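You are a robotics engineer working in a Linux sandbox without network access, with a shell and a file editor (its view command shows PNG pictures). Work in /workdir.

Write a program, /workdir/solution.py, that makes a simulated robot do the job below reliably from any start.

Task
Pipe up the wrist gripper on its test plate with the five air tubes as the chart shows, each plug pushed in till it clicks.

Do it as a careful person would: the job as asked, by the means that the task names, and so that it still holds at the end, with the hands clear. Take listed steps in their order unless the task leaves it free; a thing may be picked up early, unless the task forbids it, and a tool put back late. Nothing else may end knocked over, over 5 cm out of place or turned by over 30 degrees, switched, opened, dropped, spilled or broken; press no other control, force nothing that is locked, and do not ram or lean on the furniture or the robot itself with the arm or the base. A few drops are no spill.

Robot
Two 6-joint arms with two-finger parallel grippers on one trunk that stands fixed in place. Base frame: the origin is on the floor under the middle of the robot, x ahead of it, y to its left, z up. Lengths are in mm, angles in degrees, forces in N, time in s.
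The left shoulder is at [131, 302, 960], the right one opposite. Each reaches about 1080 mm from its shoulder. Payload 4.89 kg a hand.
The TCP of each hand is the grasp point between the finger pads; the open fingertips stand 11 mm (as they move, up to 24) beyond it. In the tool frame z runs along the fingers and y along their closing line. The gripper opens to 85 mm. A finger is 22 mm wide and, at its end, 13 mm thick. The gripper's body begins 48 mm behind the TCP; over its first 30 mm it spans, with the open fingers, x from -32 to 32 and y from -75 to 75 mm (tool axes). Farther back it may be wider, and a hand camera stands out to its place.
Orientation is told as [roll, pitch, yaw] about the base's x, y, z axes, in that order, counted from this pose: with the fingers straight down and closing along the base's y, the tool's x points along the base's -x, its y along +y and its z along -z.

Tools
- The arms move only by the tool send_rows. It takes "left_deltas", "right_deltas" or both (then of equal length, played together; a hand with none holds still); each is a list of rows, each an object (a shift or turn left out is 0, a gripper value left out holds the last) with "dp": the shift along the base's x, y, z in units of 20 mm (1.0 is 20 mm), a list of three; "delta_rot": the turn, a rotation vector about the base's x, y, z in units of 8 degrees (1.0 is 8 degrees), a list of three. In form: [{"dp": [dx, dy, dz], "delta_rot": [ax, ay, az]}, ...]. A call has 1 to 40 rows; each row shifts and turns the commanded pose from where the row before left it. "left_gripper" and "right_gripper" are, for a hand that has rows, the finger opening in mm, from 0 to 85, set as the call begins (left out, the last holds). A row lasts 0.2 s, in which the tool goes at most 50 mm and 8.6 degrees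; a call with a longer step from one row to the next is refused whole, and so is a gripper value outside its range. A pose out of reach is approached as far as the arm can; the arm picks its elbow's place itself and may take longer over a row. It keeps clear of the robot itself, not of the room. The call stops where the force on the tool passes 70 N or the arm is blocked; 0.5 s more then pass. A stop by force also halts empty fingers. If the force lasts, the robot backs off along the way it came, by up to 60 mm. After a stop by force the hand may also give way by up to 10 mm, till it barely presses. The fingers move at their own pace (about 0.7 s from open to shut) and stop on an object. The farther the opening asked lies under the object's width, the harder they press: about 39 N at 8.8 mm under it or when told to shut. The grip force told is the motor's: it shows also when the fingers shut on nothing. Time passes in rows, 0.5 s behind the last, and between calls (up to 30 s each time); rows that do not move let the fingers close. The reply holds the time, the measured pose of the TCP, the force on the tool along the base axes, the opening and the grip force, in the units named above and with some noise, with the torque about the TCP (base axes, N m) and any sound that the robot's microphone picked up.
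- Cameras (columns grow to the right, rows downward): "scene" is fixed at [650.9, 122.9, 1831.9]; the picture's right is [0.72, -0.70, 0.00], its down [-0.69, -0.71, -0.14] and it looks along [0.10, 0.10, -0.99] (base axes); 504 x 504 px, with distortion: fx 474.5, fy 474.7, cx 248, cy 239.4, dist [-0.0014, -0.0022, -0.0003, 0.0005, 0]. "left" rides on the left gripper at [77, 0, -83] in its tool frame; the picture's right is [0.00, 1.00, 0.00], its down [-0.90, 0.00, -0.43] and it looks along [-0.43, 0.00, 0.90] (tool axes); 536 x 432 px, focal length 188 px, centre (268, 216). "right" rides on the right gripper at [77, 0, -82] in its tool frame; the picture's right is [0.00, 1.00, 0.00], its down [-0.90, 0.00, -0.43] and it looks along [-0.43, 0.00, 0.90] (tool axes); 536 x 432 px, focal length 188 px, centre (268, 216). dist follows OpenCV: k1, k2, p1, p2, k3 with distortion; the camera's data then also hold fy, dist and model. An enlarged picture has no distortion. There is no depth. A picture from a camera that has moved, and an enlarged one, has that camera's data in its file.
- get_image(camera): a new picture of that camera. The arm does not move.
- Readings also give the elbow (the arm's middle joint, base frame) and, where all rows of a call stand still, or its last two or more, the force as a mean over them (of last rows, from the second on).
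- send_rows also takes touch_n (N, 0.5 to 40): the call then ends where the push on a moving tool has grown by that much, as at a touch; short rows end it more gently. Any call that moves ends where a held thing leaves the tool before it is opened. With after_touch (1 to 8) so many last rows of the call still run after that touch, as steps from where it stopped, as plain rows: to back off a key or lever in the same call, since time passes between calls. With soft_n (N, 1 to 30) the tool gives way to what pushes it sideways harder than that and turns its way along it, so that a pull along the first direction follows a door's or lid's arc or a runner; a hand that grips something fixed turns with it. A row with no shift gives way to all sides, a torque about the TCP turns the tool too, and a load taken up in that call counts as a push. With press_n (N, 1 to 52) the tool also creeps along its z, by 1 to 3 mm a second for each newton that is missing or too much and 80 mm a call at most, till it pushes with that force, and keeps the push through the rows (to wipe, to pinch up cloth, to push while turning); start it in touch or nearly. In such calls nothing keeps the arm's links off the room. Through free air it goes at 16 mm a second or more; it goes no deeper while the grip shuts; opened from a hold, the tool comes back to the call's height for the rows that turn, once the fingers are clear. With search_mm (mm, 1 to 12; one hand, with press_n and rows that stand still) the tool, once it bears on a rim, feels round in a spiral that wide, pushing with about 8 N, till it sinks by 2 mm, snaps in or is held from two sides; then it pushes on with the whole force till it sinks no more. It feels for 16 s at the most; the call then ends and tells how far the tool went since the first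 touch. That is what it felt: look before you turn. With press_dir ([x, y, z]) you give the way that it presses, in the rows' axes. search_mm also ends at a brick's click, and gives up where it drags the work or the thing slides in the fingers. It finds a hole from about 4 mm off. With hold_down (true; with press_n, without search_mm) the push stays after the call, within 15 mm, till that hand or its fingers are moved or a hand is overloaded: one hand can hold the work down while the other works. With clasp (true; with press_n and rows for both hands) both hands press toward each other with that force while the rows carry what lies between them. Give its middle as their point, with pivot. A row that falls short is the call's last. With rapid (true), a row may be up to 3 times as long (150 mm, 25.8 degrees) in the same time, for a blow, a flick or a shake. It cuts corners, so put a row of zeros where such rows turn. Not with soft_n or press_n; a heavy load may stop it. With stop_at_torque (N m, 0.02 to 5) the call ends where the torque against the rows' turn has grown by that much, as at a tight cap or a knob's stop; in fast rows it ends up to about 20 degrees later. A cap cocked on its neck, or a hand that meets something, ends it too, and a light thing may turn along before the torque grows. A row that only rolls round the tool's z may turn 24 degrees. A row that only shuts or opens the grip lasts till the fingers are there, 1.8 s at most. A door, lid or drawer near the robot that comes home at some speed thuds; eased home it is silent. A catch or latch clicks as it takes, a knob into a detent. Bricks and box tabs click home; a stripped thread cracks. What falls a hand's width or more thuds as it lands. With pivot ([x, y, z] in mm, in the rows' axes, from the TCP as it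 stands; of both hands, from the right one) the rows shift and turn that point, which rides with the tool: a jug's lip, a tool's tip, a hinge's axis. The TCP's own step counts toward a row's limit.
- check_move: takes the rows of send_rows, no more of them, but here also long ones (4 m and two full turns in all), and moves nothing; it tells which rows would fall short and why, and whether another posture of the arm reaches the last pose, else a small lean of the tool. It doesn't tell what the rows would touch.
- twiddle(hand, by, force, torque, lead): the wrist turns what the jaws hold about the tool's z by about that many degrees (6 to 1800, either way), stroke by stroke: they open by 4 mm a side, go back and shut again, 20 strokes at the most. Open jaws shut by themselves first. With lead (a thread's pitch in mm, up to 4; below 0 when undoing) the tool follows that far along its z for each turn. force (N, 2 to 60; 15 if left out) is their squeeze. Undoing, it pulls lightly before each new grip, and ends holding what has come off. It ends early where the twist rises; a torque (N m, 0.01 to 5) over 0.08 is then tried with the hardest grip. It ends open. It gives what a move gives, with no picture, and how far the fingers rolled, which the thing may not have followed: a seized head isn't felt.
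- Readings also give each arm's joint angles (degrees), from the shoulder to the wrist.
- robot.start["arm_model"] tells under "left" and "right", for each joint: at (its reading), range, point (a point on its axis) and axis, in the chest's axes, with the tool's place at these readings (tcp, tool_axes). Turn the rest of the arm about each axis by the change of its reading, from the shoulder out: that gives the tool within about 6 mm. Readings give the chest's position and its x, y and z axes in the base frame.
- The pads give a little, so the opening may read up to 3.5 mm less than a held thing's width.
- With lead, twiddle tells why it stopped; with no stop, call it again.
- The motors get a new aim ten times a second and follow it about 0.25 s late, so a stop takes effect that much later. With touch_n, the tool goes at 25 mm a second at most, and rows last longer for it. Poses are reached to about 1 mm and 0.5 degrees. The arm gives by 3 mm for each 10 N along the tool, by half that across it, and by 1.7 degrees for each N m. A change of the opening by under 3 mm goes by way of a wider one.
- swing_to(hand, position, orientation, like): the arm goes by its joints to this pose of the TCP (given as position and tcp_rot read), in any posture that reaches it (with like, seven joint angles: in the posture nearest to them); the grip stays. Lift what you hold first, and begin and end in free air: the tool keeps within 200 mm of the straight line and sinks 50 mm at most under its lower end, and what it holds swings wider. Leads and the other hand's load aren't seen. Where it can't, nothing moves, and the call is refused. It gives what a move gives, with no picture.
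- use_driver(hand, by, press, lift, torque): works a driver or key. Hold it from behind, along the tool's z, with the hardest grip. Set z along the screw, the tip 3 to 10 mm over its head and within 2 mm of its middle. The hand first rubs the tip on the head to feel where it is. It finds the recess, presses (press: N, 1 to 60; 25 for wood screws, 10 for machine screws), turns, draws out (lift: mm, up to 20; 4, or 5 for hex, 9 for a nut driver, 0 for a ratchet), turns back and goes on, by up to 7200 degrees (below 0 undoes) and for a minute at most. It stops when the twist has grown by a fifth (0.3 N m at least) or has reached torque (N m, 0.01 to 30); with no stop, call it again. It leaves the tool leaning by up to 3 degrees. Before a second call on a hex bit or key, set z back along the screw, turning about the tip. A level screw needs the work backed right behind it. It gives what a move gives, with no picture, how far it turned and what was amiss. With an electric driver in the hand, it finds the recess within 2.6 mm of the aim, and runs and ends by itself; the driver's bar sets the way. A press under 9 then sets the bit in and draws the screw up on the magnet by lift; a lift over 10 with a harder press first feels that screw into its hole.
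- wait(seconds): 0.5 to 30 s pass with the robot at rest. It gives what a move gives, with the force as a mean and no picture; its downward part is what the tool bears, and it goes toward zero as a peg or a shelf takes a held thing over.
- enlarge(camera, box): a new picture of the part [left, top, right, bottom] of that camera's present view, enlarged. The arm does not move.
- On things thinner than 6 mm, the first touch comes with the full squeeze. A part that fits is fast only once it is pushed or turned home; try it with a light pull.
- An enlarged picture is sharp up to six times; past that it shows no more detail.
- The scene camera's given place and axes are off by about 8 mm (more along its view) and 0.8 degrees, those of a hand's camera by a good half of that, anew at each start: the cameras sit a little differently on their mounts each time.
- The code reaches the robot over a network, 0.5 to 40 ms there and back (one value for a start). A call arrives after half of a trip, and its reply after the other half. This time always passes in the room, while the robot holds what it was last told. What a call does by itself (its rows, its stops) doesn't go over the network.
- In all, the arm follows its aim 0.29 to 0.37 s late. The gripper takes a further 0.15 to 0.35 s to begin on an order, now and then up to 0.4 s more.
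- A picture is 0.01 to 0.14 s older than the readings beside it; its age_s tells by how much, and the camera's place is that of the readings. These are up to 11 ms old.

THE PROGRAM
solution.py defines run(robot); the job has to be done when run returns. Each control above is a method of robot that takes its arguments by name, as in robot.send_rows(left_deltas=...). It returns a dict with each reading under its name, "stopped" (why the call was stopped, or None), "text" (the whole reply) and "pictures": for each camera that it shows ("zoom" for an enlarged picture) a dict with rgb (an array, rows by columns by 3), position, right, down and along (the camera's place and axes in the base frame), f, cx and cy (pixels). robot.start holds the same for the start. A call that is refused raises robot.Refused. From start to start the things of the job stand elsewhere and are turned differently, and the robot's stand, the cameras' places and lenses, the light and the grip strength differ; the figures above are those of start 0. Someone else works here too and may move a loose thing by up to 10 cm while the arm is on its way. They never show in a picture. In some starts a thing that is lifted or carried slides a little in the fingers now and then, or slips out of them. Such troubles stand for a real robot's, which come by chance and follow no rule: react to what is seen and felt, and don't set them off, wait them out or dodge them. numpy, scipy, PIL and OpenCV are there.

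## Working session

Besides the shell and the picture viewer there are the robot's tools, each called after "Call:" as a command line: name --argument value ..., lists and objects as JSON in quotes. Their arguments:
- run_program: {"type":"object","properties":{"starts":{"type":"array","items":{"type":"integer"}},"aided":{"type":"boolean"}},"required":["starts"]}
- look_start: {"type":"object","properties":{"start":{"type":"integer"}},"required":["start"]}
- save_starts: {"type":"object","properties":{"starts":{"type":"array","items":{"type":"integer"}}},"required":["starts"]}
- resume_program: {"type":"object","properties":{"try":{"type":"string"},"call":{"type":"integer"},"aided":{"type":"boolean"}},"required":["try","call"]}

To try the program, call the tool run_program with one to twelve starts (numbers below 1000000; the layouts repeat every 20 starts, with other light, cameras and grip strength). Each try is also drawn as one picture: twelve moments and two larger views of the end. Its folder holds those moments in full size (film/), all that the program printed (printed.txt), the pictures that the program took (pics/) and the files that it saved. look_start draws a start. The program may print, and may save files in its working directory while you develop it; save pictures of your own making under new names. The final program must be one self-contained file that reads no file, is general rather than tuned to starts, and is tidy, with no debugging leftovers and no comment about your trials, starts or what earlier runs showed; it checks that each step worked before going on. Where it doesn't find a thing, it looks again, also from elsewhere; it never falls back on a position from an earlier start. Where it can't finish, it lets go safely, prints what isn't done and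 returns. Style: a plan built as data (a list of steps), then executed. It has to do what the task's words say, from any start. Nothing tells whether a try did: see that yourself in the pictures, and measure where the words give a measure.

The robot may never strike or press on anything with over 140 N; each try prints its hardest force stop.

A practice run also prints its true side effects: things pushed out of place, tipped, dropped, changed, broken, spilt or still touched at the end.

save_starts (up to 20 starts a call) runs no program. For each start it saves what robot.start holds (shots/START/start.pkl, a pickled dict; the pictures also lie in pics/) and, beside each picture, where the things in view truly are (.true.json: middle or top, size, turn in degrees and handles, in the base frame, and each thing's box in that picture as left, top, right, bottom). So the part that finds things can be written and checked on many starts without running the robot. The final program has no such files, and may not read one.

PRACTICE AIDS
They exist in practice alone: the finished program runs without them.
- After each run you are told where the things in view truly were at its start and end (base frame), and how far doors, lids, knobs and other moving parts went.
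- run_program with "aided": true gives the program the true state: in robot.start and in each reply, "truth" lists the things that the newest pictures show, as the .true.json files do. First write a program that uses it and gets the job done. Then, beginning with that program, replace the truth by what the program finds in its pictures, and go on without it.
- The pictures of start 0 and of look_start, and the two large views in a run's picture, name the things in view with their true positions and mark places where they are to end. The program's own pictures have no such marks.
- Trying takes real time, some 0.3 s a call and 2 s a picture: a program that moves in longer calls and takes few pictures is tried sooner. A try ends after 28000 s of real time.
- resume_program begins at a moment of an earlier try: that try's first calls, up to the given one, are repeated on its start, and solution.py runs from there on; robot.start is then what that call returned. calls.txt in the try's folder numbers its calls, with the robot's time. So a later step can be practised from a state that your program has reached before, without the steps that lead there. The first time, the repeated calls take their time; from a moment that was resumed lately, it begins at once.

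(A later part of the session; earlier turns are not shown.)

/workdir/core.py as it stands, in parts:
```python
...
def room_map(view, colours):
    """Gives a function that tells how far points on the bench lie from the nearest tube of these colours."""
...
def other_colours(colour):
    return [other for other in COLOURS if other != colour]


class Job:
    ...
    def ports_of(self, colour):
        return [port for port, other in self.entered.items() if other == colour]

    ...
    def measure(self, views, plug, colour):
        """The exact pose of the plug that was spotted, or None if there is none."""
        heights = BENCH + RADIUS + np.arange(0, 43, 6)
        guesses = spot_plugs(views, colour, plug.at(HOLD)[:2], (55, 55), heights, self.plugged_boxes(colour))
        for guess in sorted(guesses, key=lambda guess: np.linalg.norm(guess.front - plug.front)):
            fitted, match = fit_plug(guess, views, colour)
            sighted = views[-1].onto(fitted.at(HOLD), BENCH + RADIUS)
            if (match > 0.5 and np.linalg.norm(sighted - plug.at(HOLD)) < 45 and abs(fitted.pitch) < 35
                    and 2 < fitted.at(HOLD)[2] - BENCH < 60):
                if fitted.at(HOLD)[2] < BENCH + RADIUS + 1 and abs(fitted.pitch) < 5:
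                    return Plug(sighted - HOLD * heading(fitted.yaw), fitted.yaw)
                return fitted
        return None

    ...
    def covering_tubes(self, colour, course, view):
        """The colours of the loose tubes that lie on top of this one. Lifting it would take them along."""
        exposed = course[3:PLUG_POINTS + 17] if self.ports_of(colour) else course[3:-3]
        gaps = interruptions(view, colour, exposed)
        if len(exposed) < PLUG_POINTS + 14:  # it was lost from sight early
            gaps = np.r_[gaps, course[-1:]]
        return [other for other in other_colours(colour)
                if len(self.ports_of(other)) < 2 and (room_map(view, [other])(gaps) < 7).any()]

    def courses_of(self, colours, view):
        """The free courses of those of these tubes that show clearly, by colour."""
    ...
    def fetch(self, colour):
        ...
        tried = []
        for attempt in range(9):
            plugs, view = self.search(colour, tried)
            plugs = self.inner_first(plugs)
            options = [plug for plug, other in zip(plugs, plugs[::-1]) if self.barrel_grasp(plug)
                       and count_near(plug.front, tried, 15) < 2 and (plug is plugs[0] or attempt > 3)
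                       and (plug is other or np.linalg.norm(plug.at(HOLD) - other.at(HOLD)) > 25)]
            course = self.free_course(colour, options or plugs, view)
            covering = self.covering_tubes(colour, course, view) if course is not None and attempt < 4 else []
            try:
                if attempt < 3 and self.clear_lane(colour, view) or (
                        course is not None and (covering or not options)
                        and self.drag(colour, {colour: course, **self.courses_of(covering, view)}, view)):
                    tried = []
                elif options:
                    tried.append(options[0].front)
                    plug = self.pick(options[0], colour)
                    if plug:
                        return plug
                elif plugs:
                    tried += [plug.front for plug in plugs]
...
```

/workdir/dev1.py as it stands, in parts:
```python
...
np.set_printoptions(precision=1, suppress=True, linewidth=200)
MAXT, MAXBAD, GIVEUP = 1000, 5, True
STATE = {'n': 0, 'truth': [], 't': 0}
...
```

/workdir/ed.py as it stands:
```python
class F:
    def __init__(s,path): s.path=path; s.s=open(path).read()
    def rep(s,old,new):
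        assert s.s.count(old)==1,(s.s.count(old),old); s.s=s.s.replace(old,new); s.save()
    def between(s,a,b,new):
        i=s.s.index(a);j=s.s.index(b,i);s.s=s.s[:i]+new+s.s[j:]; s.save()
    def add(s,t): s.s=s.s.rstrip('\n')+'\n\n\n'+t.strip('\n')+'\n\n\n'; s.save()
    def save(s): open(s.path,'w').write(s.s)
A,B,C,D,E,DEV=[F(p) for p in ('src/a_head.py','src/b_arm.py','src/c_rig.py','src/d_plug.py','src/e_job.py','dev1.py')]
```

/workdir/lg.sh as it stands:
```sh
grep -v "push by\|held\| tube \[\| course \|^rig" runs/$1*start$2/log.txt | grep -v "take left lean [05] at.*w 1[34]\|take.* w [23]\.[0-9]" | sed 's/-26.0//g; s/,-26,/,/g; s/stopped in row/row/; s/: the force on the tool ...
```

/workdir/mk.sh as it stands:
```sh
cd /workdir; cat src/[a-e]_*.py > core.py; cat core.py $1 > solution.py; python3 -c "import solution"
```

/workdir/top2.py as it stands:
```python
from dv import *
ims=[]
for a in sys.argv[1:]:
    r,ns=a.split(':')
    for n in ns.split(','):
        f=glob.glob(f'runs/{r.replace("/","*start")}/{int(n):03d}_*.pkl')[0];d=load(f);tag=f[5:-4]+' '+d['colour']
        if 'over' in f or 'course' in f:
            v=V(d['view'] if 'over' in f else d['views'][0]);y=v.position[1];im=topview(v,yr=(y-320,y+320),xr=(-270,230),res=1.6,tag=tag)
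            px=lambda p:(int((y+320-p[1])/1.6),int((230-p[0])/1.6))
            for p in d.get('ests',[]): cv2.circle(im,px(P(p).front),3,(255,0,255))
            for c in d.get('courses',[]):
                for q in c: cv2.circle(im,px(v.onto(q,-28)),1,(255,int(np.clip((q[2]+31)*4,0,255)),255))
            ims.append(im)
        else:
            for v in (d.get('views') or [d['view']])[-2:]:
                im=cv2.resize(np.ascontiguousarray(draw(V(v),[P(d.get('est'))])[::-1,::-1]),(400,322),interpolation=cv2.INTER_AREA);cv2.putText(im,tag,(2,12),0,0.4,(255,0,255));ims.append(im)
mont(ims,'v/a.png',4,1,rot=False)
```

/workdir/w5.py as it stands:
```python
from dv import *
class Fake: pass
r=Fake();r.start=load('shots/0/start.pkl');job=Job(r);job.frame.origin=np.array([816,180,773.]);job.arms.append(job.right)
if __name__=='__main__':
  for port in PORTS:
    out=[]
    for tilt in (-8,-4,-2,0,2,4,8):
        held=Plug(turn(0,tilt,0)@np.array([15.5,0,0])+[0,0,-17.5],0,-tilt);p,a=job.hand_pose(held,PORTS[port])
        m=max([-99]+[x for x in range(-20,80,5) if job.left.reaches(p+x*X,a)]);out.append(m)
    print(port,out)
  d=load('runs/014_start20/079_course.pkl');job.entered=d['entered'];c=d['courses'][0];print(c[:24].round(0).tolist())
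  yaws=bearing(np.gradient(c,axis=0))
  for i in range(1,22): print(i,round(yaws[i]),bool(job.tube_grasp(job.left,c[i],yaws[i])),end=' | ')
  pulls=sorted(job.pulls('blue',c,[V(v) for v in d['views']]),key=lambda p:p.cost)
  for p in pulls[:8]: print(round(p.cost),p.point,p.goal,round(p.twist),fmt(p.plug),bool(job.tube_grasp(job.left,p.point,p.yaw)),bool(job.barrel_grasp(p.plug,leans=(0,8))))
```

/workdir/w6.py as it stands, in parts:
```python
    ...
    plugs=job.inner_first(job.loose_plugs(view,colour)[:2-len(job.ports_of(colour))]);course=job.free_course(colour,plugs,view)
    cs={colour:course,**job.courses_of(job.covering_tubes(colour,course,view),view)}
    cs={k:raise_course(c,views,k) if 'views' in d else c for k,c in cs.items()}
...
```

```bash
cd /workdir && cat > e5.py <<'EOF'
from ed import *
E.rep('''        """The colours of the loose tubes that lie on top of this one. Lifting it would take them along."""''','''        """The free courses of the loose tubes that lie on top of this one. Lifting it would take them along."""''')
E.rep("""        return [other for other in other_colours(colour)
                if len(self.ports_of(other)) < 2 and (room_map(view, [other])(gaps) < 7).any()]
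""","""        others = [other for other in other_colours(colour)
                  if len(self.ports_of(other)) < 2 and (room_map(view, [other])(gaps) < 7).any()]
        return {other: theirs for other, theirs in self.courses_of(others, view).items() if cdist(theirs, gaps).min() < 30}
""")
E.rep("if course is not None and attempt < 4 else []","if course is not None and attempt < 4 else {}")
E.rep("**self.courses_of(covering, view)}","**covering}")
E.rep("abs(fitted.pitch) < 5:","abs(fitted.pitch) < 8:")
DEV.rep("MAXT, MAXBAD, GIVEUP = 1000, 5, True","MAXT, MAXBAD, GIVEUP = 1150, 7, True")
EOF
python3 e5.py; sh mk.sh dev1.py; rm -f log.txt; sed -i 's/\*\*job.courses_of(job.covering_tubes(colour,course,view),view)/**job.covering_tubes(colour,course,view)/' w6.py; python3 w6.py 019/28:10 019/28:13
```

```text
019/28:10 ['red', 'blue'] ('red', 'left', 75, array([ 22.2, 280.4, -31. ]), array([-10.6, 410.5]), 2, '(104.1,415.1,-26.0) y8 p0.0') 4.5
019/28:13 ['yellow', 'blue'] ('yellow', 'left', 134, array([-171. ,   19.4,  -31. ]), array([-65.4, -96. ]), -19, '(119.2,345.2,-26.0) y65 p0.0') 3.2
```

Call:
run_program --starts '[22,24,25,27,29,30,32,33,34,35,36,37]' --aided true

```text
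start 22: the program ran to its end; ended at 550 s after 373 calls; force stops 0; side effects: none; picture: runs/020_start22/film.png
truly, at the start (base frame, mm): blue air tube middle [689.0, 491.0, 743.0]; blue tube plug middle [765.0, 541.0, 747.0], turned -69.0 degrees; blue tube plug middle [779.0, 505.0, 747.0], turned -69.0 degrees; red air tube middle [836.0, 453.0, 743.0]; red tube plug middle [958.0, 483.0, 747.0], turned -85.0 degrees; red tube plug middle [961.0, 445.0, 747.0], turned -85.0 degrees; yellow air tube middle [762.0, 379.0, 743.0]; yellow tube plug middle [886.0, 401.0, 747.0], turned -89.0 degrees; yellow tube plug middle [887.0, 363.0, 747.0], turned -89.0 degrees; green air tube middle [857.0, -47.0, 743.0]; green tube plug middle [983.0, -13.0, 747.0], turned -83.0 degrees; green tube plug middle [988.0, -51.0, 747.0], turned -83.0 degrees; black air tube middle [708.0, -112.0, 743.0]; black tube plug middle [840.0, -87.0, 747.0], turned -88.0 degrees; black tube plug middle [844.0, -116.0, 747.0], turned -84.0 degrees; knurled collet nut middle [680.0, 704.0, 753.0], turned 180.0 degrees
truly, at the end (base frame, mm): blue air tube middle [811.0, 253.0, 825.0]; blue tube plug middle [892.0, 228.0, 840.0], turned -91.0 degrees; blue tube plug middle [892.0, 286.0, 840.0], turned -90.0 degrees; red air tube middle [768.0, 204.0, 777.0]; red tube plug middle [892.0, 190.0, 840.0], turned -90.0 degrees; red tube plug middle [808.0, 134.0, 773.0], turned -90.0 degrees; yellow air tube middle [755.0, 168.0, 776.0]; yellow tube plug middle [892.0, 152.0, 840.0], turned -90.0 degrees; yellow tube plug middle [808.0, 92.0, 773.0], turned -90.0 degrees; green air tube middle [745.0, 130.0, 776.0]; green tube plug middle [808.0, 226.0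, 773.0], turned -90.0 degrees; green tube plug middle [892.0, 114.0, 840.0], turned -90.0 degrees; black air tube middle [739.0, 143.0, 775.0]; black tube plug middle [808.0, 268.0, 773.0], turned -90.0 degrees; black tube plug middle [892.0, 76.0, 840.0], turned -90.0 degrees; star knob middle [745.0, -380.0, 887.0], turned -90.0 degrees
clicked 10 heard 10 real 972 cpu 38

start 24: the program ran to its end; ended at 586 s after 396 calls; force stops 0; side effects: none; picture: runs/020_start24/film.png
truly, at the start (base frame, mm): blue air tube middle [914.0, 458.0, 743.0]; blue tube plug middle [999.0, 488.0, 747.0], turned -83.0 degrees; blue tube plug middle [1004.0, 450.0, 747.0], turned -83.0 degrees; red air tube middle [639.0, 481.0, 742.0]; red tube plug middle [763.0, 463.0, 747.0], turned -107.0 degrees; red tube plug middle [752.0, 427.0, 747.0], turned -107.0 degrees; yellow air tube middle [822.0, 394.0, 743.0]; yellow tube plug middle [941.0, 433.0, 747.0], turned -80.0 degrees; yellow tube plug middle [948.0, 396.0, 747.0], turned -80.0 degrees; green air tube middle [858.0, -49.0, 743.0]; green tube plug middle [981.0, -5.0, 747.0], turned -79.0 degrees; green tube plug middle [988.0, -42.0, 747.0], turned -79.0 degrees; black air tube middle [749.0, -108.0, 743.0]; black tube plug middle [884.0, -105.0, 747.0], turned -97.0 degrees; black tube plug middle [880.0, -143.0, 747.0], turned -97.0 degrees; white element middle [725.0, -265.0, 776.0], turned -90.0 degrees
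truly, at the end (base frame, mm): blue air tube middle [811.0, 253.0, 826.0]; blue tube plug middle [892.0, 228.0, 840.0], turned -91.0 degrees; blue tube plug middle [892.0, 286.0, 840.0], turned -90.0 degrees; red air tube middle [769.0, 204.0, 778.0]; red tube plug middle [892.0, 190.0, 840.0], turned -90.0 degrees; red tube plug middle [808.0, 134.0, 773.0], turned -90.0 degrees; yellow air tube middle [748.0, 156.0, 774.0]; yellow tube plug middle [892.0, 152.0, 840.0], turned -90.0 degrees; yellow tube plug middle [808.0, 92.0, 773.0], turned -90.0 degrees; green air tube middle [744.0, 130.0, 776.0]; green tube plug middle [808.0, 226.0, 773.0], turned -90.0 degrees; green tube plug middle [892.0, 114.0, 840.0], turned -90.0 degrees; black air tube middle [739.0, 143.0, 775.0]; black tube plug middle [808.0, 268.0, 773.0], turned -90.0 degrees; black tube plug middle [892.0, 76.0, 840.0], turned -90.0 degrees; filter canister middle [745.0, -380.0, 827.0], turned -90.0 degrees
clicked 10 heard 10 real 1004 cpu 39

start 25: the program ran to its end; ended at 340 s after 216 calls; force stops 0; side effects: none; picture: runs/020_start25/film.png
truly, at the start (base frame, mm): blue air tube middle [799.0, 549.0, 743.0]; blue tube plug middle [889.0, 561.0, 747.0], turned -95.0 degrees; blue tube plug middle [885.0, 523.0, 747.0], turned -95.0 degrees; red air tube middle [834.0, 391.0, 743.0]; red tube plug middle [959.0, 405.0, 747.0], turned -93.0 degrees; red tube plug middle [957.0, 367.0, 747.0], turned -93.0 degrees; yellow air tube middle [699.0, 327.0, 743.0]; yellow tube plug middle [808.0, 389.0, 747.0], turned -67.0 degrees; yellow tube plug middle [822.0, 354.0, 747.0], turned -69.0 degrees; green air tube middle [665.0, 33.0, 743.0]; green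 tube plug middle [794.0, 14.0, 747.0], turned -107.0 degrees; green tube plug middle [783.0, -23.0, 747.0], turned -107.0 degrees; black air tube middle [877.0, -166.0, 743.0]; black tube plug middle [994.0, -98.0, 747.0], turned -68.0 degrees; black tube plug middle [1009.0, -133.0, 747.0], turned -68.0 degrees; white element middle [725.0, -265.0, 776.0], turned -90.0 degrees
truly, at the end (base frame, mm): blue air tube middle [799.0, 549.0, 743.0]; blue tube plug middle [889.0, 561.0, 747.0], turned -95.0 degrees; blue tube plug middle [885.0, 523.0, 747.0], turned -95.0 degrees; red air tube middle [670.0, 368.0, 743.0]; red tube plug middle [791.0, 398.0, 747.0], turned -85.0 degrees; red tube plug middle [792.0, 384.0, 747.0], turned -84.0 degrees; yellow air tube middle [647.0, 165.0, 749.0]; yellow tube plug middle [602.0, 358.0, 747.0], turned 6.0 degrees; yellow tube plug middle [808.0, 92.0, 773.0], turned -90.0 degrees; green air tube middle [662.0, 21.0, 743.0]; green tube plug middle [794.0, 14.0, 747.0], turned -102.0 degrees; green tube plug middle [783.0, -23.0, 747.0], turned -107.0 degrees; black air tube middle [877.0, -166.0, 743.0]; black tube plug middle [994.0, -98.0, 747.0], turned -68.0 degrees; black tube plug middle [1009.0, -133.0, 747.0], turned -68.0 degrees; star knob middle [745.0, -380.0, 887.0], turned -90.0 degrees
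[99s n6] Taking the yellow tube: the hand does not get at the plug.
[319s n31] Taking the red tube: the fingers met something on the way down.
[336s n36] red RIGHT GRIP no red plug could be taken
ABORT
clicked 1 heard 1 real 633 cpu 33

start 27: the program ran to its end; ended at 723 s after 486 calls; force stops 0; side effects: none; picture: runs/020_start27/film.png
truly, at the start (base frame, mm): blue air tube middle [750.0, 544.0, 743.0]; blue tube plug middle [838.0, 564.0, 747.0], turned -89.0 degrees; blue tube plug middle [839.0, 526.0, 747.0], turned -89.0 degrees; red air tube middle [861.0, 418.0, 743.0]; red tube plug middle [970.0, 394.0, 747.0], turned -88.0 degrees; red tube plug middle [971.0, 356.0, 747.0], turned -88.0 degrees; yellow air tube middle [761.0, 387.0, 743.0]; yellow tube plug middle [886.0, 390.0, 747.0], turned -97.0 degrees; yellow tube plug middle [882.0, 352.0, 747.0], turned -97.0 degrees; green air tube middle [827.0, -34.0, 743.0]; green tube plug middle [953.0, 0.0, 747.0], turned -83.0 degrees; green tube plug middle [958.0, -38.0, 747.0], turned -83.0 degrees; black air tube middle [755.0, -195.0, 743.0]; black tube plug middle [861.0, -114.0, 747.0], turned -54.0 degrees; black tube plug middle [883.0, -145.0, 747.0], turned -54.0 degrees; white element middle [725.0, -265.0, 776.0], turned -90.0 degrees
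truly, at the end (base frame, mm): blue air tube middle [811.0, 253.0, 827.0]; blue tube plug middle [892.0, 228.0, 840.0], turned -90.0 degrees; blue tube plug middle [892.0, 286.0, 840.0], turned -90.0 degrees; red air tube middle [792.0, 233.0, 775.0]; red tube plug middle [892.0, 190.0, 840.0], turned -90.0 degrees; red tube plug middle [808.0, 134.0, 773.0], turned -90.0 degrees; yellow air tube middle [758.0, 170.0, 774.0]; yellow tube plug middle [892.0, 152.0, 840.0], turned -90.0 degrees; yellow tube plug middle [808.0, 92.0, 773.0], turned -90.0 degrees; green air tube middle [744.0, 130.0, 775.0]; green tube plug middle [808.0, 226.0, 773.0], turned -90.0 degrees; green tube plug middle [892.0, 114.0, 840.0], turned -90.0 degrees; black air tube middle [737.0, 148.0, 776.0]; black tube plug middle [805.0, 268.0, 774.0], turned -91.0 degrees; black tube plug middle [892.0, 76.0, 840.0], turned -90.0 degrees; star knob middle [745.0, -380.0, 887.0], turned -90.0 degrees
[553s n39] The black tube to LEFT OPEN: the plug did not click.
clicked 10 heard 10 real 1142 cpu 49

start 29: the program ran to its end; ended at 524 s after 353 calls; force stops 0; side effects: none; picture: runs/020_start29/film.png
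truly, at the start (base frame, mm): blue air tube middle [886.0, 549.0, 743.0]; blue tube plug middle [976.0, 534.0, 747.0], turned -111.0 degrees; blue tube plug middle [962.0, 499.0, 747.0], turned -111.0 degrees; red air tube middle [746.0, 460.0, 743.0]; red tube plug middle [871.0, 471.0, 747.0], turned -94.0 degrees; red tube plug middle [868.0, 433.0, 747.0], turned -94.0 degrees; yellow air tube middle [674.0, 319.0, 743.0]; yellow tube plug middle [774.0, 395.0, 747.0], turned -61.0 degrees; yellow tube plug middle [792.0, 362.0, 747.0], turned -61.0 degrees; green air tube middle [664.0, -35.0, 744.0]; green tube plug middle [791.0, -5.0, 747.0], turned -85.0 degrees; green tube plug middle [794.0, -42.0, 747.0], turned -85.0 degrees; black air tube middle [814.0, -49.0, 743.0]; black tube plug middle [949.0, -35.0, 747.0], turned -92.0 degrees; black tube plug middle [948.0, -73.0, 747.0], turned -92.0 degrees; white element middle [725.0, -265.0, 776.0], turned -90.0 degrees
truly, at the end (base frame, mm): blue air tube middle [811.0, 253.0, 825.0]; blue tube plug middle [892.0, 228.0, 840.0], turned -90.0 degrees; blue tube plug middle [892.0, 286.0, 840.0], turned -90.0 degrees; red air tube middle [764.0, 208.0, 770.0]; red tube plug middle [892.0, 190.0, 840.0], turned -90.0 degrees; red tube plug middle [808.0, 134.0, 773.0], turned -90.0 degrees; yellow air tube middle [756.0, 169.0, 776.0]; yellow tube plug middle [892.0, 152.0, 840.0], turned -90.0 degrees; yellow tube plug middle [808.0, 92.0, 773.0], turned -90.0 degrees; green air tube middle [746.0, 128.0, 776.0]; green tube plug middle [808.0, 226.0, 773.0], turned -90.0 degrees; green tube plug middle [892.0, 114.0, 840.0], turned -90.0 degrees; black air tube middle [739.0, 143.0, 775.0];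 black tube plug middle [808.0, 268.0, 773.0], turned -90.0 degrees; black tube plug middle [892.0, 76.0, 840.0], turned -90.0 degrees; star knob middle [745.0, -380.0, 887.0], turned -90.0 degrees
clicked 10 heard 10 real 912 cpu 36

start 30: the program ran to its end; ended at 900 s after 572 calls; force stops 0; side effects: none; picture: runs/020_start30/film.png
truly, at the start (base frame, mm): blue air tube middle [692.0, 520.0, 743.0]; blue tube plug middle [780.0, 543.0, 747.0], turned -87.0 degrees; blue tube plug middle [781.0, 505.0, 747.0], turned -87.0 degrees; red air tube middle [770.0, 451.0, 743.0]; red tube plug middle [892.0, 479.0, 747.0], turned -86.0 degrees; red tube plug middle [895.0, 441.0, 747.0], turned -86.0 degrees; yellow air tube middle [883.0, 350.0, 743.0]; yellow tube plug middle [1001.0, 361.0, 747.0], turned -81.0 degrees; yellow tube plug middle [1007.0, 324.0, 747.0], turned -81.0 degrees; green air tube middle [644.0, 162.0, 743.0]; green tube plug middle [766.0, 117.0, 747.0], turned -118.0 degrees; green tube plug middle [748.0, 83.0, 747.0], turned -118.0 degrees; black air tube middle [838.0, -43.0, 743.0]; black tube plug middle [973.0, -58.0, 747.0], turned -105.0 degrees; black tube plug middle [964.0, -95.0, 747.0], turned -105.0 degrees
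truly, at the end (base frame, mm): blue air tube middle [811.0, 253.0, 826.0]; blue tube plug middle [892.0, 228.0, 840.0], turned -89.0 degrees; blue tube plug middle [892.0, 286.0, 840.0], turned -90.0 degrees; red air tube middle [754.0, 199.0, 771.0]; red tube plug middle [892.0, 190.0, 840.0], turned -90.0 degrees; red tube plug middle [808.0, 134.0, 773.0], turned -91.0 degrees; yellow air tube middle [772.0, 180.0, 782.0]; yellow tube plug middle [808.0, 92.0, 773.0], turned -90.0 degrees; yellow tube plug middle [892.0, 152.0, 840.0], turned -90.0 degrees; green air tube middle [745.0, 135.0, 775.0]; green tube plug middle [808.0, 226.0, 773.0], turned -90.0 degrees; green tube plug middle [892.0, 114.0, 840.0], turned -90.0 degrees; black air tube middle [738.0, 144.0, 776.0]; black tube plug middle [808.0, 268.0, 773.0], turned -90.0 degrees; black tube plug middle [892.0, 76.0, 840.0], turned -90.0 degrees; star knob middle [745.0, -380.0, 887.0], turned -90.0 degrees
[181s n9] The yellow tube to RIGHT OPEN: the plug slipped out of the fingers.
[399s n28] REACH left [np.float64(123.40484654918527), np.float64(313.121233285549), 230.0] [124.4 314.6 213.3]
clicked 10 heard 10 real 1389 cpu 61

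start 32: the program ran to its end; ended at 549 s after 361 calls; force stops 0; side effects: none; picture: runs/020_start32/film.png
truly, at the start (base frame, mm): blue air tube middle [929.0, 464.0, 743.0]; blue tube plug middle [1019.0, 467.0, 747.0], turned -100.0 degrees; blue tube plug middle [1013.0, 430.0, 747.0], turned -100.0 degrees; red air tube middle [675.0, 527.0, 743.0]; red tube plug middle [787.0, 470.0, 747.0], turned -126.0 degrees; red tube plug middle [765.0, 439.0, 747.0], turned -126.0 degrees; yellow air tube middle [778.0, 408.0, 743.0]; yellow tube plug middle [904.0, 425.0, 747.0], turned -96.0 degrees; yellow tube plug middle [900.0, 387.0, 747.0], turned -96.0 degrees; green air tube middle [649.0, -15.0, 743.0]; green tube plug middle [754.0, 62.0, 747.0], turned -62.0 degrees; green tube plug middle [772.0, 29.0, 747.0], turned -62.0 degrees; black air tube middle [831.0, -23.0, 743.0]; black tube plug middle [967.0, -44.0, 747.0], turned -121.0 degrees; black tube plug middle [947.0, -76.0, 747.0], turned -121.0 degrees; white element middle [725.0, -265.0, 776.0], turned -90.0 degrees
truly, at the end (base frame, mm): blue air tube middle [811.0, 253.0, 824.0]; blue tube plug middle [892.0, 228.0, 840.0], turned -90.0 degrees; blue tube plug middle [892.0, 286.0, 840.0], turned -90.0 degrees; red air tube middle [762.0, 208.0, 772.0]; red tube plug middle [892.0, 190.0, 840.0], turned -90.0 degrees; red tube plug middle [808.0, 134.0, 773.0], turned -90.0 degrees; yellow air tube middle [753.0, 163.0, 775.0]; yellow tube plug middle [892.0, 152.0, 840.0], turned -90.0 degrees; yellow tube plug middle [808.0, 92.0, 773.0], turned -90.0 degrees; green air tube middle [744.0, 130.0, 776.0]; green tube plug middle [808.0, 226.0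, 773.0], turned -90.0 degrees; green tube plug middle [892.0, 114.0, 840.0], turned -90.0 degrees; black air tube middle [740.0, 136.0, 776.0]; black tube plug middle [808.0, 268.0, 773.0], turned -90.0 degrees; black tube plug middle [892.0, 76.0, 840.0], turned -90.0 degrees; star knob middle [745.0, -380.0, 887.0], turned -90.0 degrees
clicked 10 heard 10 real 945 cpu 38

start 33: the program ran to its end; ended at 810 s after 521 calls; force stops 0; side effects: none; picture: runs/020_start33/film.png
truly, at the start (base frame, mm): blue air tube middle [705.0, 525.0, 745.0]; blue tube plug middle [788.0, 558.0, 747.0], turned -80.0 degrees; blue tube plug middle [798.0, 519.0, 747.0], turned -83.0 degrees; red air tube middle [796.0, 512.0, 743.0]; red tube plug middle [916.0, 476.0, 747.0], turned -116.0 degrees; red tube plug middle [900.0, 441.0, 747.0], turned -116.0 degrees; yellow air tube middle [635.0, 281.0, 742.0]; yellow tube plug middle [757.0, 313.0, 747.0], turned -84.0 degrees; yellow tube plug middle [761.0, 275.0, 747.0], turned -84.0 degrees; green air tube middle [872.0, -36.0, 743.0]; green tube plug middle [999.0, -9.0, 747.0], turned -90.0 degrees; green tube plug middle [1002.0, -47.0, 747.0], turned -86.0 degrees; black air tube middle [803.0, -46.0, 744.0]; black tube plug middle [936.0, -73.0, 747.0], turned -109.0 degrees; black tube plug middle [923.0, -108.0, 747.0], turned -104.0 degrees; white element middle [725.0, -265.0, 776.0], turned -90.0 degrees
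truly, at the end (base frame, mm): blue air tube middle [811.0, 251.0, 824.0]; blue tube plug middle [892.0, 228.0, 840.0], turned -90.0 degrees; blue tube plug middle [892.0, 286.0, 840.0], turned -90.0 degrees; red air tube middle [757.0, 200.0, 772.0]; red tube plug middle [892.0, 190.0, 840.0], turned -90.0 degrees; red tube plug middle [808.0, 134.0, 773.0], turned -90.0 degrees; yellow air tube middle [756.0, 169.0, 775.0]; yellow tube plug middle [892.0, 152.0, 840.0], turned -90.0 degrees; yellow tube plug middle [808.0, 92.0, 773.0], turned -90.0 degrees; green air tube middle [744.0, 133.0, 775.0]; green tube plug middle [808.0, 226.0, 773.0], turned -90.0 degrees; green tube plug middle [892.0, 114.0, 840.0], turned -90.0 degrees; black air tube middle [746.0, 143.0, 783.0]; black tube plug middle [808.0, 268.0, 773.0], turned 90.0 degrees; black tube plug middle [892.0, 76.0, 840.0], turned -92.0 degrees; star knob middle [745.0, -380.0, 887.0], turned -90.0 degrees
[174s n13] Taking the red tube: the fingers met something on the way down.
[224s n20] Taking the red tube: the fingers met something on the way down.
clicked 10 heard 10 real 1297 cpu 65

start 34: the program ran to its end; ended at 560 s after 389 calls; force stops 0; side effects: none; picture: runs/020_start34/film.png
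truly, at the start (base frame, mm): blue air tube middle [915.0, 459.0, 743.0]; blue tube plug middle [983.0, 457.0, 747.0], turned -72.0 degrees; blue tube plug middle [994.0, 420.0, 747.0], turned -72.0 degrees; red air tube middle [739.0, 465.0, 743.0]; red tube plug middle [864.0, 478.0, 747.0], turned -93.0 degrees; red tube plug middle [862.0, 440.0, 747.0], turned -93.0 degrees; yellow air tube middle [721.0, 381.0, 743.0]; yellow tube plug middle [845.0, 404.0, 747.0], turned -88.0 degrees; yellow tube plug middle [846.0, 366.0, 747.0], turned -88.0 degrees; green air tube middle [637.0, 37.0, 742.0]; green tube plug middle [766.0, 56.0, 747.0], turned -90.0 degrees; green tube plug middle [766.0, 19.0, 747.0], turned -90.0 degrees; black air tube middle [756.0, -83.0, 743.0]; black tube plug middle [892.0, -78.0, 747.0], turned -96.0 degrees; black tube plug middle [888.0, -116.0, 747.0], turned -96.0 degrees; white element middle [725.0, -265.0, 776.0], turned -90.0 degrees
truly, at the end (base frame, mm): blue air tube middle [812.0, 244.0, 836.0]; blue tube plug middle [892.0, 228.0, 840.0], turned -90.0 degrees; blue tube plug middle [892.0, 286.0, 840.0], turned -90.0 degrees; red air tube middle [767.0, 204.0, 778.0]; red tube plug middle [892.0, 189.0, 840.0], turned -90.0 degrees; red tube plug middle [808.0, 134.0, 773.0], turned -90.0 degrees; yellow air tube middle [755.0, 168.0, 776.0]; yellow tube plug middle [892.0, 152.0, 840.0], turned -90.0 degrees; yellow tube plug middle [808.0, 92.0, 773.0], turned -90.0 degrees; green air tube middle [745.0, 129.0, 776.0]; green tube plug middle [808.0, 226.0, 773.0], turned -90.0 degrees; green tube plug middle [892.0, 114.0, 840.0], turned -90.0 degrees; black air tube middle [739.0, 143.0, 775.0]; black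 tube plug middle [808.0, 268.0, 773.0], turned -90.0 degrees; black tube plug middle [892.0, 76.0, 840.0], turned -90.0 degrees; star knob middle [745.0, -380.0, 887.0], turned -90.0 degrees
clicked 10 heard 10 real 985 cpu 35

start 35: the program ran to its end; ended at 773 s after 484 calls; force stops 0; side effects: none; picture: runs/020_start35/film.png
truly, at the start (base frame, mm): blue air tube middle [844.0, 547.0, 743.0]; blue tube plug middle [935.0, 545.0, 747.0], turned -103.0 degrees; blue tube plug middle [927.0, 508.0, 747.0], turned -103.0 degrees; red air tube middle [891.0, 489.0, 743.0]; red tube plug middle [1000.0, 425.0, 747.0], turned -129.0 degrees; red tube plug middle [976.0, 396.0, 747.0], turned -130.0 degrees; yellow air tube middle [690.0, 424.0, 743.0]; yellow tube plug middle [809.0, 382.0, 747.0], turned -118.0 degrees; yellow tube plug middle [790.0, 348.0, 747.0], turned -118.0 degrees; green air tube middle [740.0, -31.0, 743.0]; green tube plug middle [864.0, -2.0, 747.0], turned -94.0 degrees; green tube plug middle [873.0, -39.0, 747.0], turned -83.0 degrees; black air tube middle [682.0, -50.0, 744.0]; black tube plug middle [820.0, -88.0, 747.0], turned -114.0 degrees; black tube plug middle [784.0, -129.0, 747.0], turned -110.0 degrees; white element middle [725.0, -265.0, 776.0], turned -90.0 degrees
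truly, at the end (base frame, mm): blue air tube middle [821.0, 264.0, 807.0]; blue tube plug middle [892.0, 286.0, 840.0], turned 90.0 degrees; blue tube plug middle [892.0, 228.0, 840.0], turned -90.0 degrees; red air tube middle [784.0, 224.0, 778.0]; red tube plug middle [892.0, 190.0, 840.0], turned -90.0 degrees; red tube plug middle [808.0, 134.0, 773.0], turned -91.0 degrees; yellow air tube middle [758.0, 171.0, 775.0]; yellow tube plug middle [892.0, 152.0, 840.0], turned -90.0 degrees; yellow tube plug middle [808.0, 92.0, 773.0], turned -90.0 degrees; green air tube middle [744.0, 131.0, 776.0]; green tube plug middle [808.0, 226.0, 773.0], turned -90.0 degrees; green tube plug middle [892.0, 114.0, 840.0], turned -90.0 degrees; black air tube middle [739.0, 143.0, 776.0]; black tube plug middle [808.0, 268.0, 773.0], turned -90.0 degrees; black tube plug middle [892.0, 76.0, 840.0], turned -90.0 degrees; star knob middle [745.0, -380.0, 887.0], turned -90.0 degrees
clicked 10 heard 10 real 1275 cpu 62

start 36: the program ran to its end; ended at 699 s after 449 calls; force stops 0; side effects: none; picture: runs/020_start36/film.png
truly, at the start (base frame, mm): blue air tube middle [894.0, 384.0, 743.0]; blue tube plug middle [963.0, 446.0, 747.0], turned -59.0 degrees; blue tube plug middle [979.0, 411.0, 747.0], turned -59.0 degrees; red air tube middle [707.0, 497.0, 743.0]; red tube plug middle [829.0, 468.0, 747.0], turned -112.0 degrees; red tube plug middle [815.0, 433.0, 747.0], turned -112.0 degrees; yellow air tube middle [786.0, 358.0, 743.0]; yellow tube plug middle [898.0, 421.0, 747.0], turned -70.0 degrees; yellow tube plug middle [908.0, 378.0, 747.0], turned -69.0 degrees; green air tube middle [793.0, 4.0, 744.0]; green tube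 plug middle [924.0, 8.0, 747.0], turned -94.0 degrees; green tube plug middle [920.0, -17.0, 747.0], turned -91.0 degrees; black air tube middle [819.0, -59.0, 744.0]; black tube plug middle [949.0, -100.0, 747.0], turned -112.0 degrees; black tube plug middle [930.0, -134.0, 747.0], turned -119.0 degrees; knurled collet nut middle [680.0, 704.0, 753.0], turned 180.0 degrees
truly, at the end (base frame, mm): blue air tube middle [811.0, 253.0, 825.0]; blue tube plug middle [892.0, 228.0, 840.0], turned -90.0 degrees; blue tube plug middle [892.0, 286.0, 840.0], turned -90.0 degrees; red air tube middle [760.0, 207.0, 773.0]; red tube plug middle [892.0, 190.0, 840.0], turned -90.0 degrees; red tube plug middle [808.0, 134.0, 773.0], turned -90.0 degrees; yellow air tube middle [747.0, 158.0, 774.0]; yellow tube plug middle [892.0, 152.0, 840.0], turned -90.0 degrees; yellow tube plug middle [808.0, 92.0, 773.0], turned -90.0 degrees; green air tube middle [740.0, 156.0, 775.0]; green tube plug middle [808.0, 226.0, 773.0], turned -90.0 degrees; green tube plug middle [892.0, 114.0, 840.0], turned -90.0 degrees; black air tube middle [751.0, 131.0, 788.0]; black tube plug middle [808.0, 268.0, 773.0], turned -90.0 degrees; black tube plug middle [892.0, 76.0, 840.0], turned -90.0 degrees; star knob middle [745.0, -380.0, 887.0], turned -90.0 degrees
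[136s n9] Taking the red tube: the fingers met something on the way down.
clicked 10 heard 10 real 1181 cpu 51

start 37: the program ran to its end; ended at 725 s after 449 calls; force stops 0; side effects: none; picture: runs/020_start37/film.png
truly, at the start (base frame, mm): blue air tube middle [790.0, 505.0, 743.0]; blue tube plug middle [862.0, 551.0, 747.0], turned -59.0 degrees; blue tube plug middle [882.0, 519.0, 747.0], turned -59.0 degrees; red air tube middle [677.0, 478.0, 743.0]; red tube plug middle [802.0, 460.0, 747.0], turned -107.0 degrees; red tube plug middle [790.0, 424.0, 747.0], turned -107.0 degrees; yellow air tube middle [809.0, 394.0, 743.0]; yellow tube plug middle [927.0, 439.0, 747.0], turned -82.0 degrees; yellow tube plug middle [933.0, 401.0, 747.0], turned -82.0 degrees; green air tube middle [846.0, 5.0, 746.0]; green tube plug middle [970.0, -34.0, 747.0], turned -118.0 degrees; green tube plug middle [952.0, -67.0, 747.0], turned -118.0 degrees; black air tube middle [723.0, -52.0, 743.0]; black tube plug middle [851.0, -96.0, 747.0], turned -117.0 degrees; black tube plug middle [834.0, -130.0, 747.0], turned -117.0 degrees; white element middle [725.0, -265.0, 776.0], turned -90.0 degrees
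truly, at the end (base frame, mm): blue air tube middle [811.0, 249.0, 826.0]; blue tube plug middle [892.0, 228.0, 840.0], turned -89.0 degrees; blue tube plug middle [892.0, 286.0, 840.0], turned -90.0 degrees; red air tube middle [761.0, 207.0, 772.0]; red tube plug middle [892.0, 190.0, 840.0], turned -90.0 degrees; red tube plug middle [808.0, 134.0, 773.0], turned -90.0 degrees; yellow air tube middle [754.0, 165.0, 775.0]; yellow tube plug middle [892.0, 152.0, 840.0], turned -90.0 degrees; yellow tube plug middle [808.0, 92.0, 773.0], turned -90.0 degrees; green air tube middle [741.0, 134.0, 777.0]; green tube plug middle [808.0, 226.0, 773.0], turned -90.0 degrees; green tube plug middle [892.0, 114.0, 840.0], turned -90.0 degrees; black air tube middle [738.0, 144.0, 776.0]; black tube plug middle [808.0, 268.0, 773.0], turned -90.0 degrees; black tube plug middle [892.0, 76.0, 840.0], turned -90.0 degrees; star knob middle [745.0, -380.0, 887.0], turned -90.0 degrees
solution.py:398: RuntimeWarning: overflow encountered in square
  nearness = np.exp(-(cv2.distanceTransform(marks, cv2.DIST_L2, 5) / 7) ** 2)
[8s n0] Looking for the rig again: the ports are not in sight.
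[20s n0] Looking for the rig again: the ports are not in sight.
[30s n0] Looking for the rig again: the ports are not in sight.
[613s n38] The blue tube to AIR: the plug slipped out of the fingers.
clicked 10 heard 10 real 1177 cpu 50
```

```bash
cd /workdir; awk '/black LEFT OPEN t/{f=1} f' runs/020_start27/log.txt | cut -c1-200 | head -60
```

```text
black LEFT OPEN t 432.8 call 283
   32 over (48,-293,-26,y30,s0.97) (69,-326,-26,y30,s0.97) | true (53,-289,-26,y35) (75,-320,-26,y36)
   33 course black 64 -15
      pull 560 black right cost 13 [   2.7 -322.9  -31. ] -> [ -62.  -237.5] twist -5 plug (-7,-200,-26,y40)
   34 tube [   2.7 -322.9  -31. ] -149 (array([   2.7, -322.9,  -31. ]), np.float64(-152.69820288392404))
      take right lean 0 at [   2.7 -322.9   -8.9] err [-0.3 -0.7  0.1] w 2.9 slack 1.5
   35 over (75,-326,-26,y15,s1.11) (-19,-202,-26,y45,s0.84) | true (-16,-198,-26,y46) (75,-322,-26,y24)
   36 close (-15.3,-197.4,-26.0) y46 p0.0 | true (-15.7,-198.2,-26.2) y46 p0.0 crowd 0.000
      take left lean 0 at [ -26.1 -208.5   -8.5] err [-0.2  0.2  0.4] w 13.7 slack 4.8
   37 held (15.5,-0.0,-17.9) y0 p-0.0 | est (14.9,0.2,-17.7) y0 p-1.3 0.86 | true (14.7,-0.2,-17.9) y0 p-0.2 w 13.7
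      push by 7.4 to [-25.2  87.7  18.1] F [-2.4 -0.1  0.4] clicks 6
      push by 8.9 to [-16.3  87.7  18.4] F [-30.5   1.2   7.1] clicks 6
   38 gaps {'LEFT OPEN': 2.3}
      push by 6.0 to [-40.   87.2  15.4] F [-21.5   1.2   1.2] clicks 6
   39 gaps {'LEFT OPEN': 2.4}
!! The black tube to LEFT OPEN: the plug did not click.
black LEFT OPEN t 554.0 call 364
   40 gaps {'LEFT OPEN': 2.3}
      push by 5.4 to [-41.4  87.9  15.4] F [-30.    3.7   3.7] clicks 7
black D t 577.3 call 382
   41 over (-35,-207,-26,y-45,s0.99) | true (-37,-206,-26,y-45)
   42 close (-36.1,-205.6,-26.0) y-44 p0.0 | true (-36.6,-205.6,-26.2) y-45 p0.0 crowd 0.000
      take left lean 5 at [ -48.3 -193.7   -7.7] err [ 0.8 -0.9 -0.2] w 14.0 slack 4.0
   43 held (14.2,-0.0,-19.4) y0 p-5.1 | est (13.5,0.1,-18.9) y-0 p-6.2 0.82 | true (14.3,0.4,-19.4) y0 p-5.2 w 14.0
      push by 8.6 to [  58.1 -104.    85.1] F [-2.1 -2.2 -0.4] clicks 7
      push by 10.9 to [  69.  -104.2   85.4] F [-24.5   1.6   3.8] clicks 8
blue AIR t 618.3 call 410
   44 over (32,384,-26,y0,s1.19) (33,347,-26,y0,s1.18) | true (29,384,-26,y1) (30,346,-26,y1)
   45 close (29.9,346.5,-26.0) y1 p0.0 | true (30.4,346.3,-26.2) y1 p0.0 crowd 0.000
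      take left lean 0 at [ 14.4 346.4  -8.5] err [0.1 0.2 0.1] w 13.8 slack 4.8
   46 held (15.4,-0.0,-17.6) y0 p-0.0 | est (14.9,0.1,-17.0) y-0 p-1.6 0.89 | true (15.6,0.0,-18.5) y0 p0.0 w 13.8
      push by 7.0 to [ 57.4 106.   84.8] F [-2.1 -1.8  0.5] clicks 8
      push by 11.3 to [ 68.7 105.8  85.1] F [-29.1  -1.    5.1] clicks 9
blue P t 658.0 call 440
   47 over (-19,223,-26,y75,s1.15) | true (-18,225,-26,y76)
   48 close (-18.0,224.5,-25.9) y72 p-5.6 | true (-18.3,224.8,-26.2) y76 p-7.0 crowd 0.001
      take left lean 0 at [-22.2 211.5  -7. ] err [-0.   0.1  0.2] w 14.1 slack 4.8
   49 held (15.4,-0.0,-17.8) y0 p-0.2 | est (14.3,0.2,-17.3) y0 p-3.3 0.79 | true (15.1,-0.5,-18.3) y0 p-1.5 w 14.1
      push by 7.2 to [58.6 48.2 85.4] F [-1.9 -1.9 -0.9] clicks 9
      push by 10.7 to [69.3 47.8 85.5] F [-32.    0.3   5.5] clicks 10
   50 gaps {'LEFT OPEN': 2.0, 'LEFT GRIP': -0.0, 'RIGHT GRIP': 0.1, 'RIGHT OPEN': 0.1}
   51 gaps {'AIR': -0.6, 'P': -0.9, 'A': 0.1, 'B': 0.3, 'C': 0.1, 'D': -0.6}
```

```bash
cd /workdir && sh lg.sh 020 25 150; python3 top2.py 020/25:2,5,7,10,13,17,21,25,28,32,34,36
```

```text
yellow RIGHT OPEN t 52.9 call 33
 1 over (16,177,y15,s1.04) (3,212,y15,s1.02) | true (-1,212,y23) (13,177,y21)
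 covering ['red']
 pull 1131 red left cost 93 [ 36.4 188.1 -31. ] -> [-60.7 313.4] twist 0 plug (63,287,y-13)
 STOP 87.8 call 52 row 2 (left hand)
 5 over (-104,322,y60,s1.19) (13,176,y15,s1.02) | true (-104,321,y58) (10,177,y21)
 6 close (10.7,177.3,) y22 p0.0 | true (10.3,177.1,-25.8) y21 p0.0 crowd 0.034
!! Taking the yellow tube: the hand does not get at the plug.
 7 over (-104,322,y60,s1.20) (13,176,y15,s1.02) | true (-104,321,y58) (10,177,y21)
 pull 832 yellow left cost 143 [-112.9 131.8 -31. ] -> [-135.9 24.6] twist 25 plug (-42,135,y56)
 10 over (-109,299,y75,s1.11) (-32,91,y15,s0.99) | true (-109,295,y70) (-33,93,y23)
 11 close (-32.3,93.7,) y23 p0.0 | true (-32.8,93.3,-25.8) y23 p0.0 crowd 0.002
red RIGHT GRIP t 166.9 call 109
 13 over (57,292,y0,s0.89) (48,310,y0,s0.87) | true (49,310,y-5) (53,294,y5)
 14 over | true (49,310,y-5) (53,294,y5)
 covering ['yellow']
 pull 1538 red left cost 113 [-29.2 313.6 -29. ] -> [ 55.9 243.6] twist 4 plug (119,315,y27)
 18 over (108,230,y15,s0.94) (118,244,y0,s0.92) | true (115,244,y-4) (105,228,y11)
 covering ['yellow']
 pull 1432 red left cost 69 [ -6.9 213.6 -31. ] -> [-44.3 306.2] twist 1 plug (77,292,y-3)
 22 over (72,295,y0,s0.98) (87,279,y-15,s0.88) | true (72,295,y0) (82,282,y6)
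 pull 779 red left cost 82 [-52.4 293. -31. ] -> [-66.6 97.9] twist 34 plug (-3,235,y40)
 25 over (28,203,y60,s0.92) | true (28,199,y41) (30,181,y36)
 covering ['yellow']
 pull 1257 red left cost 44 [-106.6 85.6 -31. ] -> [-177.2 190.5] twist 25 plug (12,235,y28)
 29 over (-10,216,y0,s0.84) | true (-17,219,y5) (-16,204,y6)
 30 over | true (-17,219,y5) (-16,204,y6)
 31 close (-17.4,219.0,) y6 p0.0 | true (-17.2,218.9,-25.8) y5 p0.0 crowd 0.337
 STOP 316.4 call 200 row 5 (left hand)
 take left lean 0 at [-32.8 217.5 -4.7] err [0.7 0.6 9.1] w 19.9 slack 1.0
!! Taking the red tube: the fingers met something on the way down.
 32 over (-12,217,y0,s0.83) | true (-17,219,y5) (-16,205,y6)
 33 over | true (-17,219,y5) (-16,205,y6)
 34 over (-12,204,y0,s0.87) (-10,217,y0,s0.85) | true (-17,219,y5) (-16,205,y6)
 35 over | true (-17,219,y5) (-16,205,y6)
 36 over (-9,217,y0,s0.82) | true (-17,219,y5) (-16,205,y6)
!! red RIGHT GRIP no red plug could be taken
```

View /workdir/v/a.png

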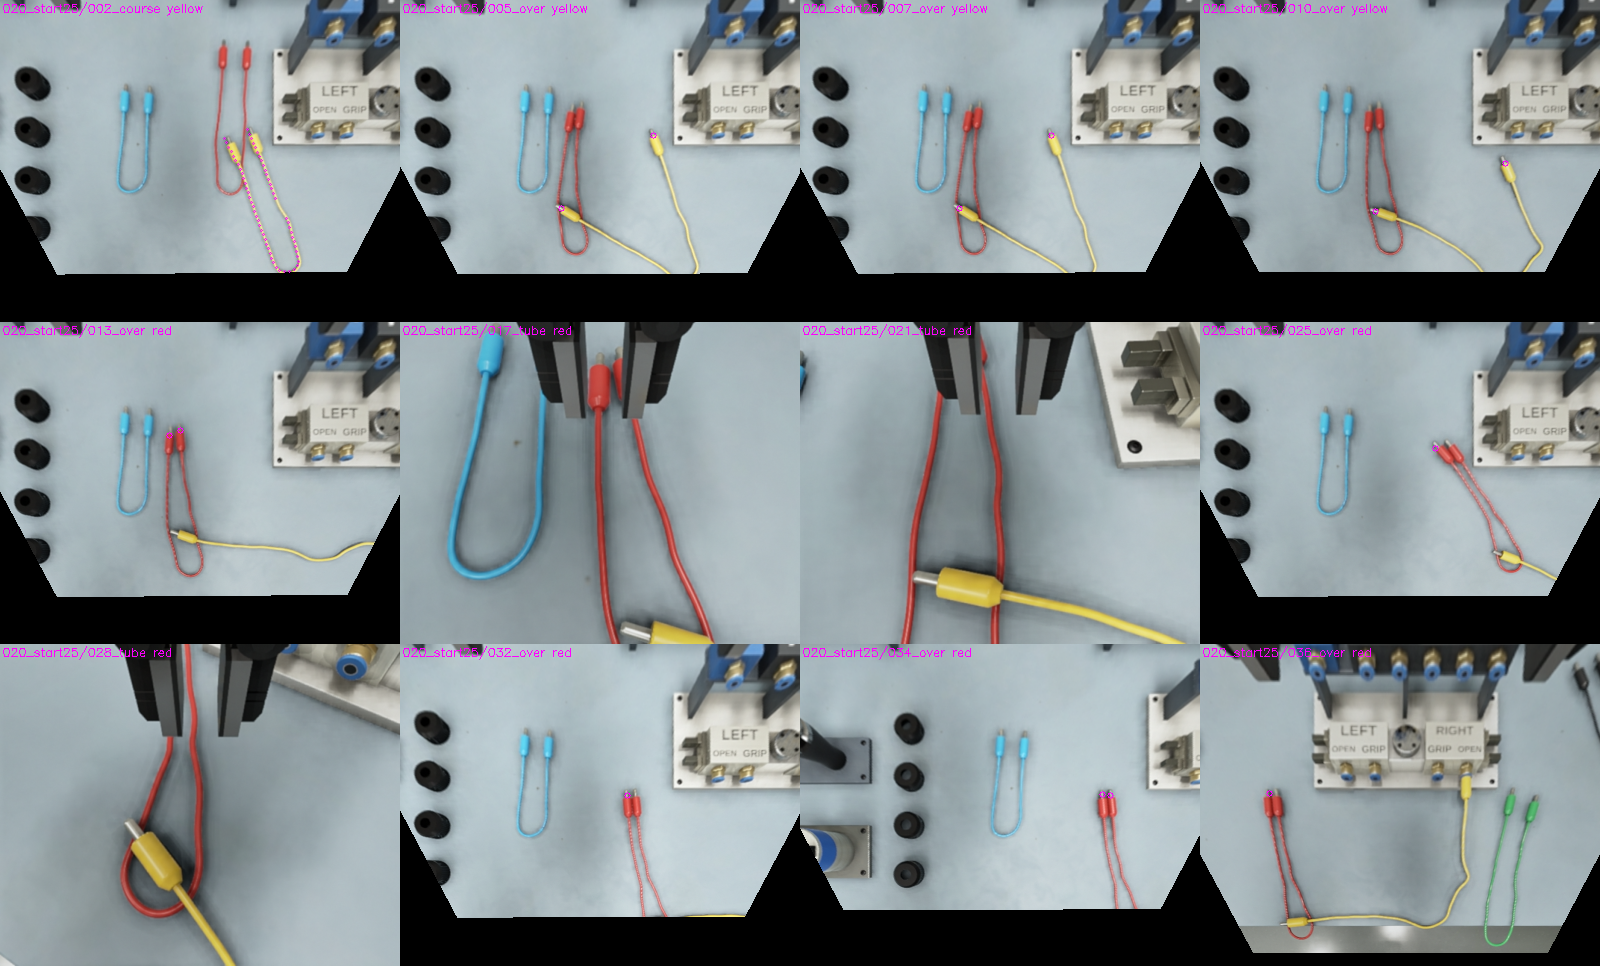

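```bash
cd /workdir && python3 top2.py 020/27:32,37,38,40,50; sh lg.sh 020 27 150 | sed 's/| true.*//' | grep -v "close.*crowd 0.00" | head -42
```

```text
yellow RIGHT OPEN t 51.8 call 33
 1 over (81,212,y0,s1.06) (78,168,y-15,s1.03) 
 pull 866 yellow left cost 137 [-57.8 228.7 -31. ] -> [-175.4 65.3] twist 21 plug (-46,163,y38)
 4 over (-38,116,y30,s0.95) (-51,126,y30,s0.87) 
 pull 894 yellow left cost 56 [-166.2 36.4 -31. ] -> [-165.6 -52.4] twist -11 plug (-49,64,y44)
 7 over (-89,100,y45,s1.20) (-45,20,y30,s1.20) 
 8 close (-42.6,24.0,) y37 p0.0 
red RIGHT GRIP t 155.7 call 100
 10 over (168,176,y0,s1.17) (165,214,y0,s1.16) 
 pull 345 red left cost 34 [-20.6 245. -31. ] -> [-183.9 229.8] twist -12 plug (26,201,y20)
 13 over (9,249,y15,s1.17) (7,181,y15,s1.15) 
 14 close (3.9,180.6,) y16 p0.0 
yellow B t 231.9 call 147
 16 over (-89,100,y45,s1.21) 
 17 close (-89.5,100.4,) y46 p0.0 
red A t 272.4 call 174
 19 over (-70,161,y75,s1.08) 
 20 close (-68.8,157.7,) y70 p0.0 
green LEFT GRIP t 315.3 call 204
 22 over (153,-219,y0,s1.03) (148,-181,y0,s1.00) 
 pull 455 green left cost 38 [ -47.9 -244.9 -31. ] -> [-168.9 -321.2] twist -9 plug (33,-209,y23)
 25 over (25,-282,y15,s1.12) (19,-219,y15,s1.07) 
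 26 close (19.5,-216.7,) y21 p0.0 
green C t 392.6 call 254
 28 over (-38,-180,y-45,s1.16) 
 29 close (-38.6,-179.9,) y-46 p0.0 
black LEFT OPEN t 432.8 call 283
 32 over (48,-293,y30,s0.97) (69,-326,y30,s0.97) 
 pull 560 black right cost 13 [ 2.7 -322.9 -31. ] -> [ -62. -237.5] twist -5 plug (-7,-200,y40)
 35 over (75,-326,y15,s1.11) (-19,-202,y45,s0.84) 
 36 close (-15.3,-197.4,) y46 p0.0 
 38 gaps {'LEFT OPEN': 2.3}
 39 gaps {'LEFT OPEN': 2.4}
!! The black tube to LEFT OPEN: the plug did not click.
black LEFT OPEN t 554.0 call 364
 40 gaps {'LEFT OPEN': 2.3}
black D t 577.3 call 382
 41 over (-35,-207,y-45,s0.99) 
 42 close (-36.1,-205.6,) y-44 p0.0 
blue AIR t 618.3 call 410
 44 over (32,384,y0,s1.19) (33,347,y0,s1.18) 
 45 close (29.9,346.5,) y1 p0.0 
```

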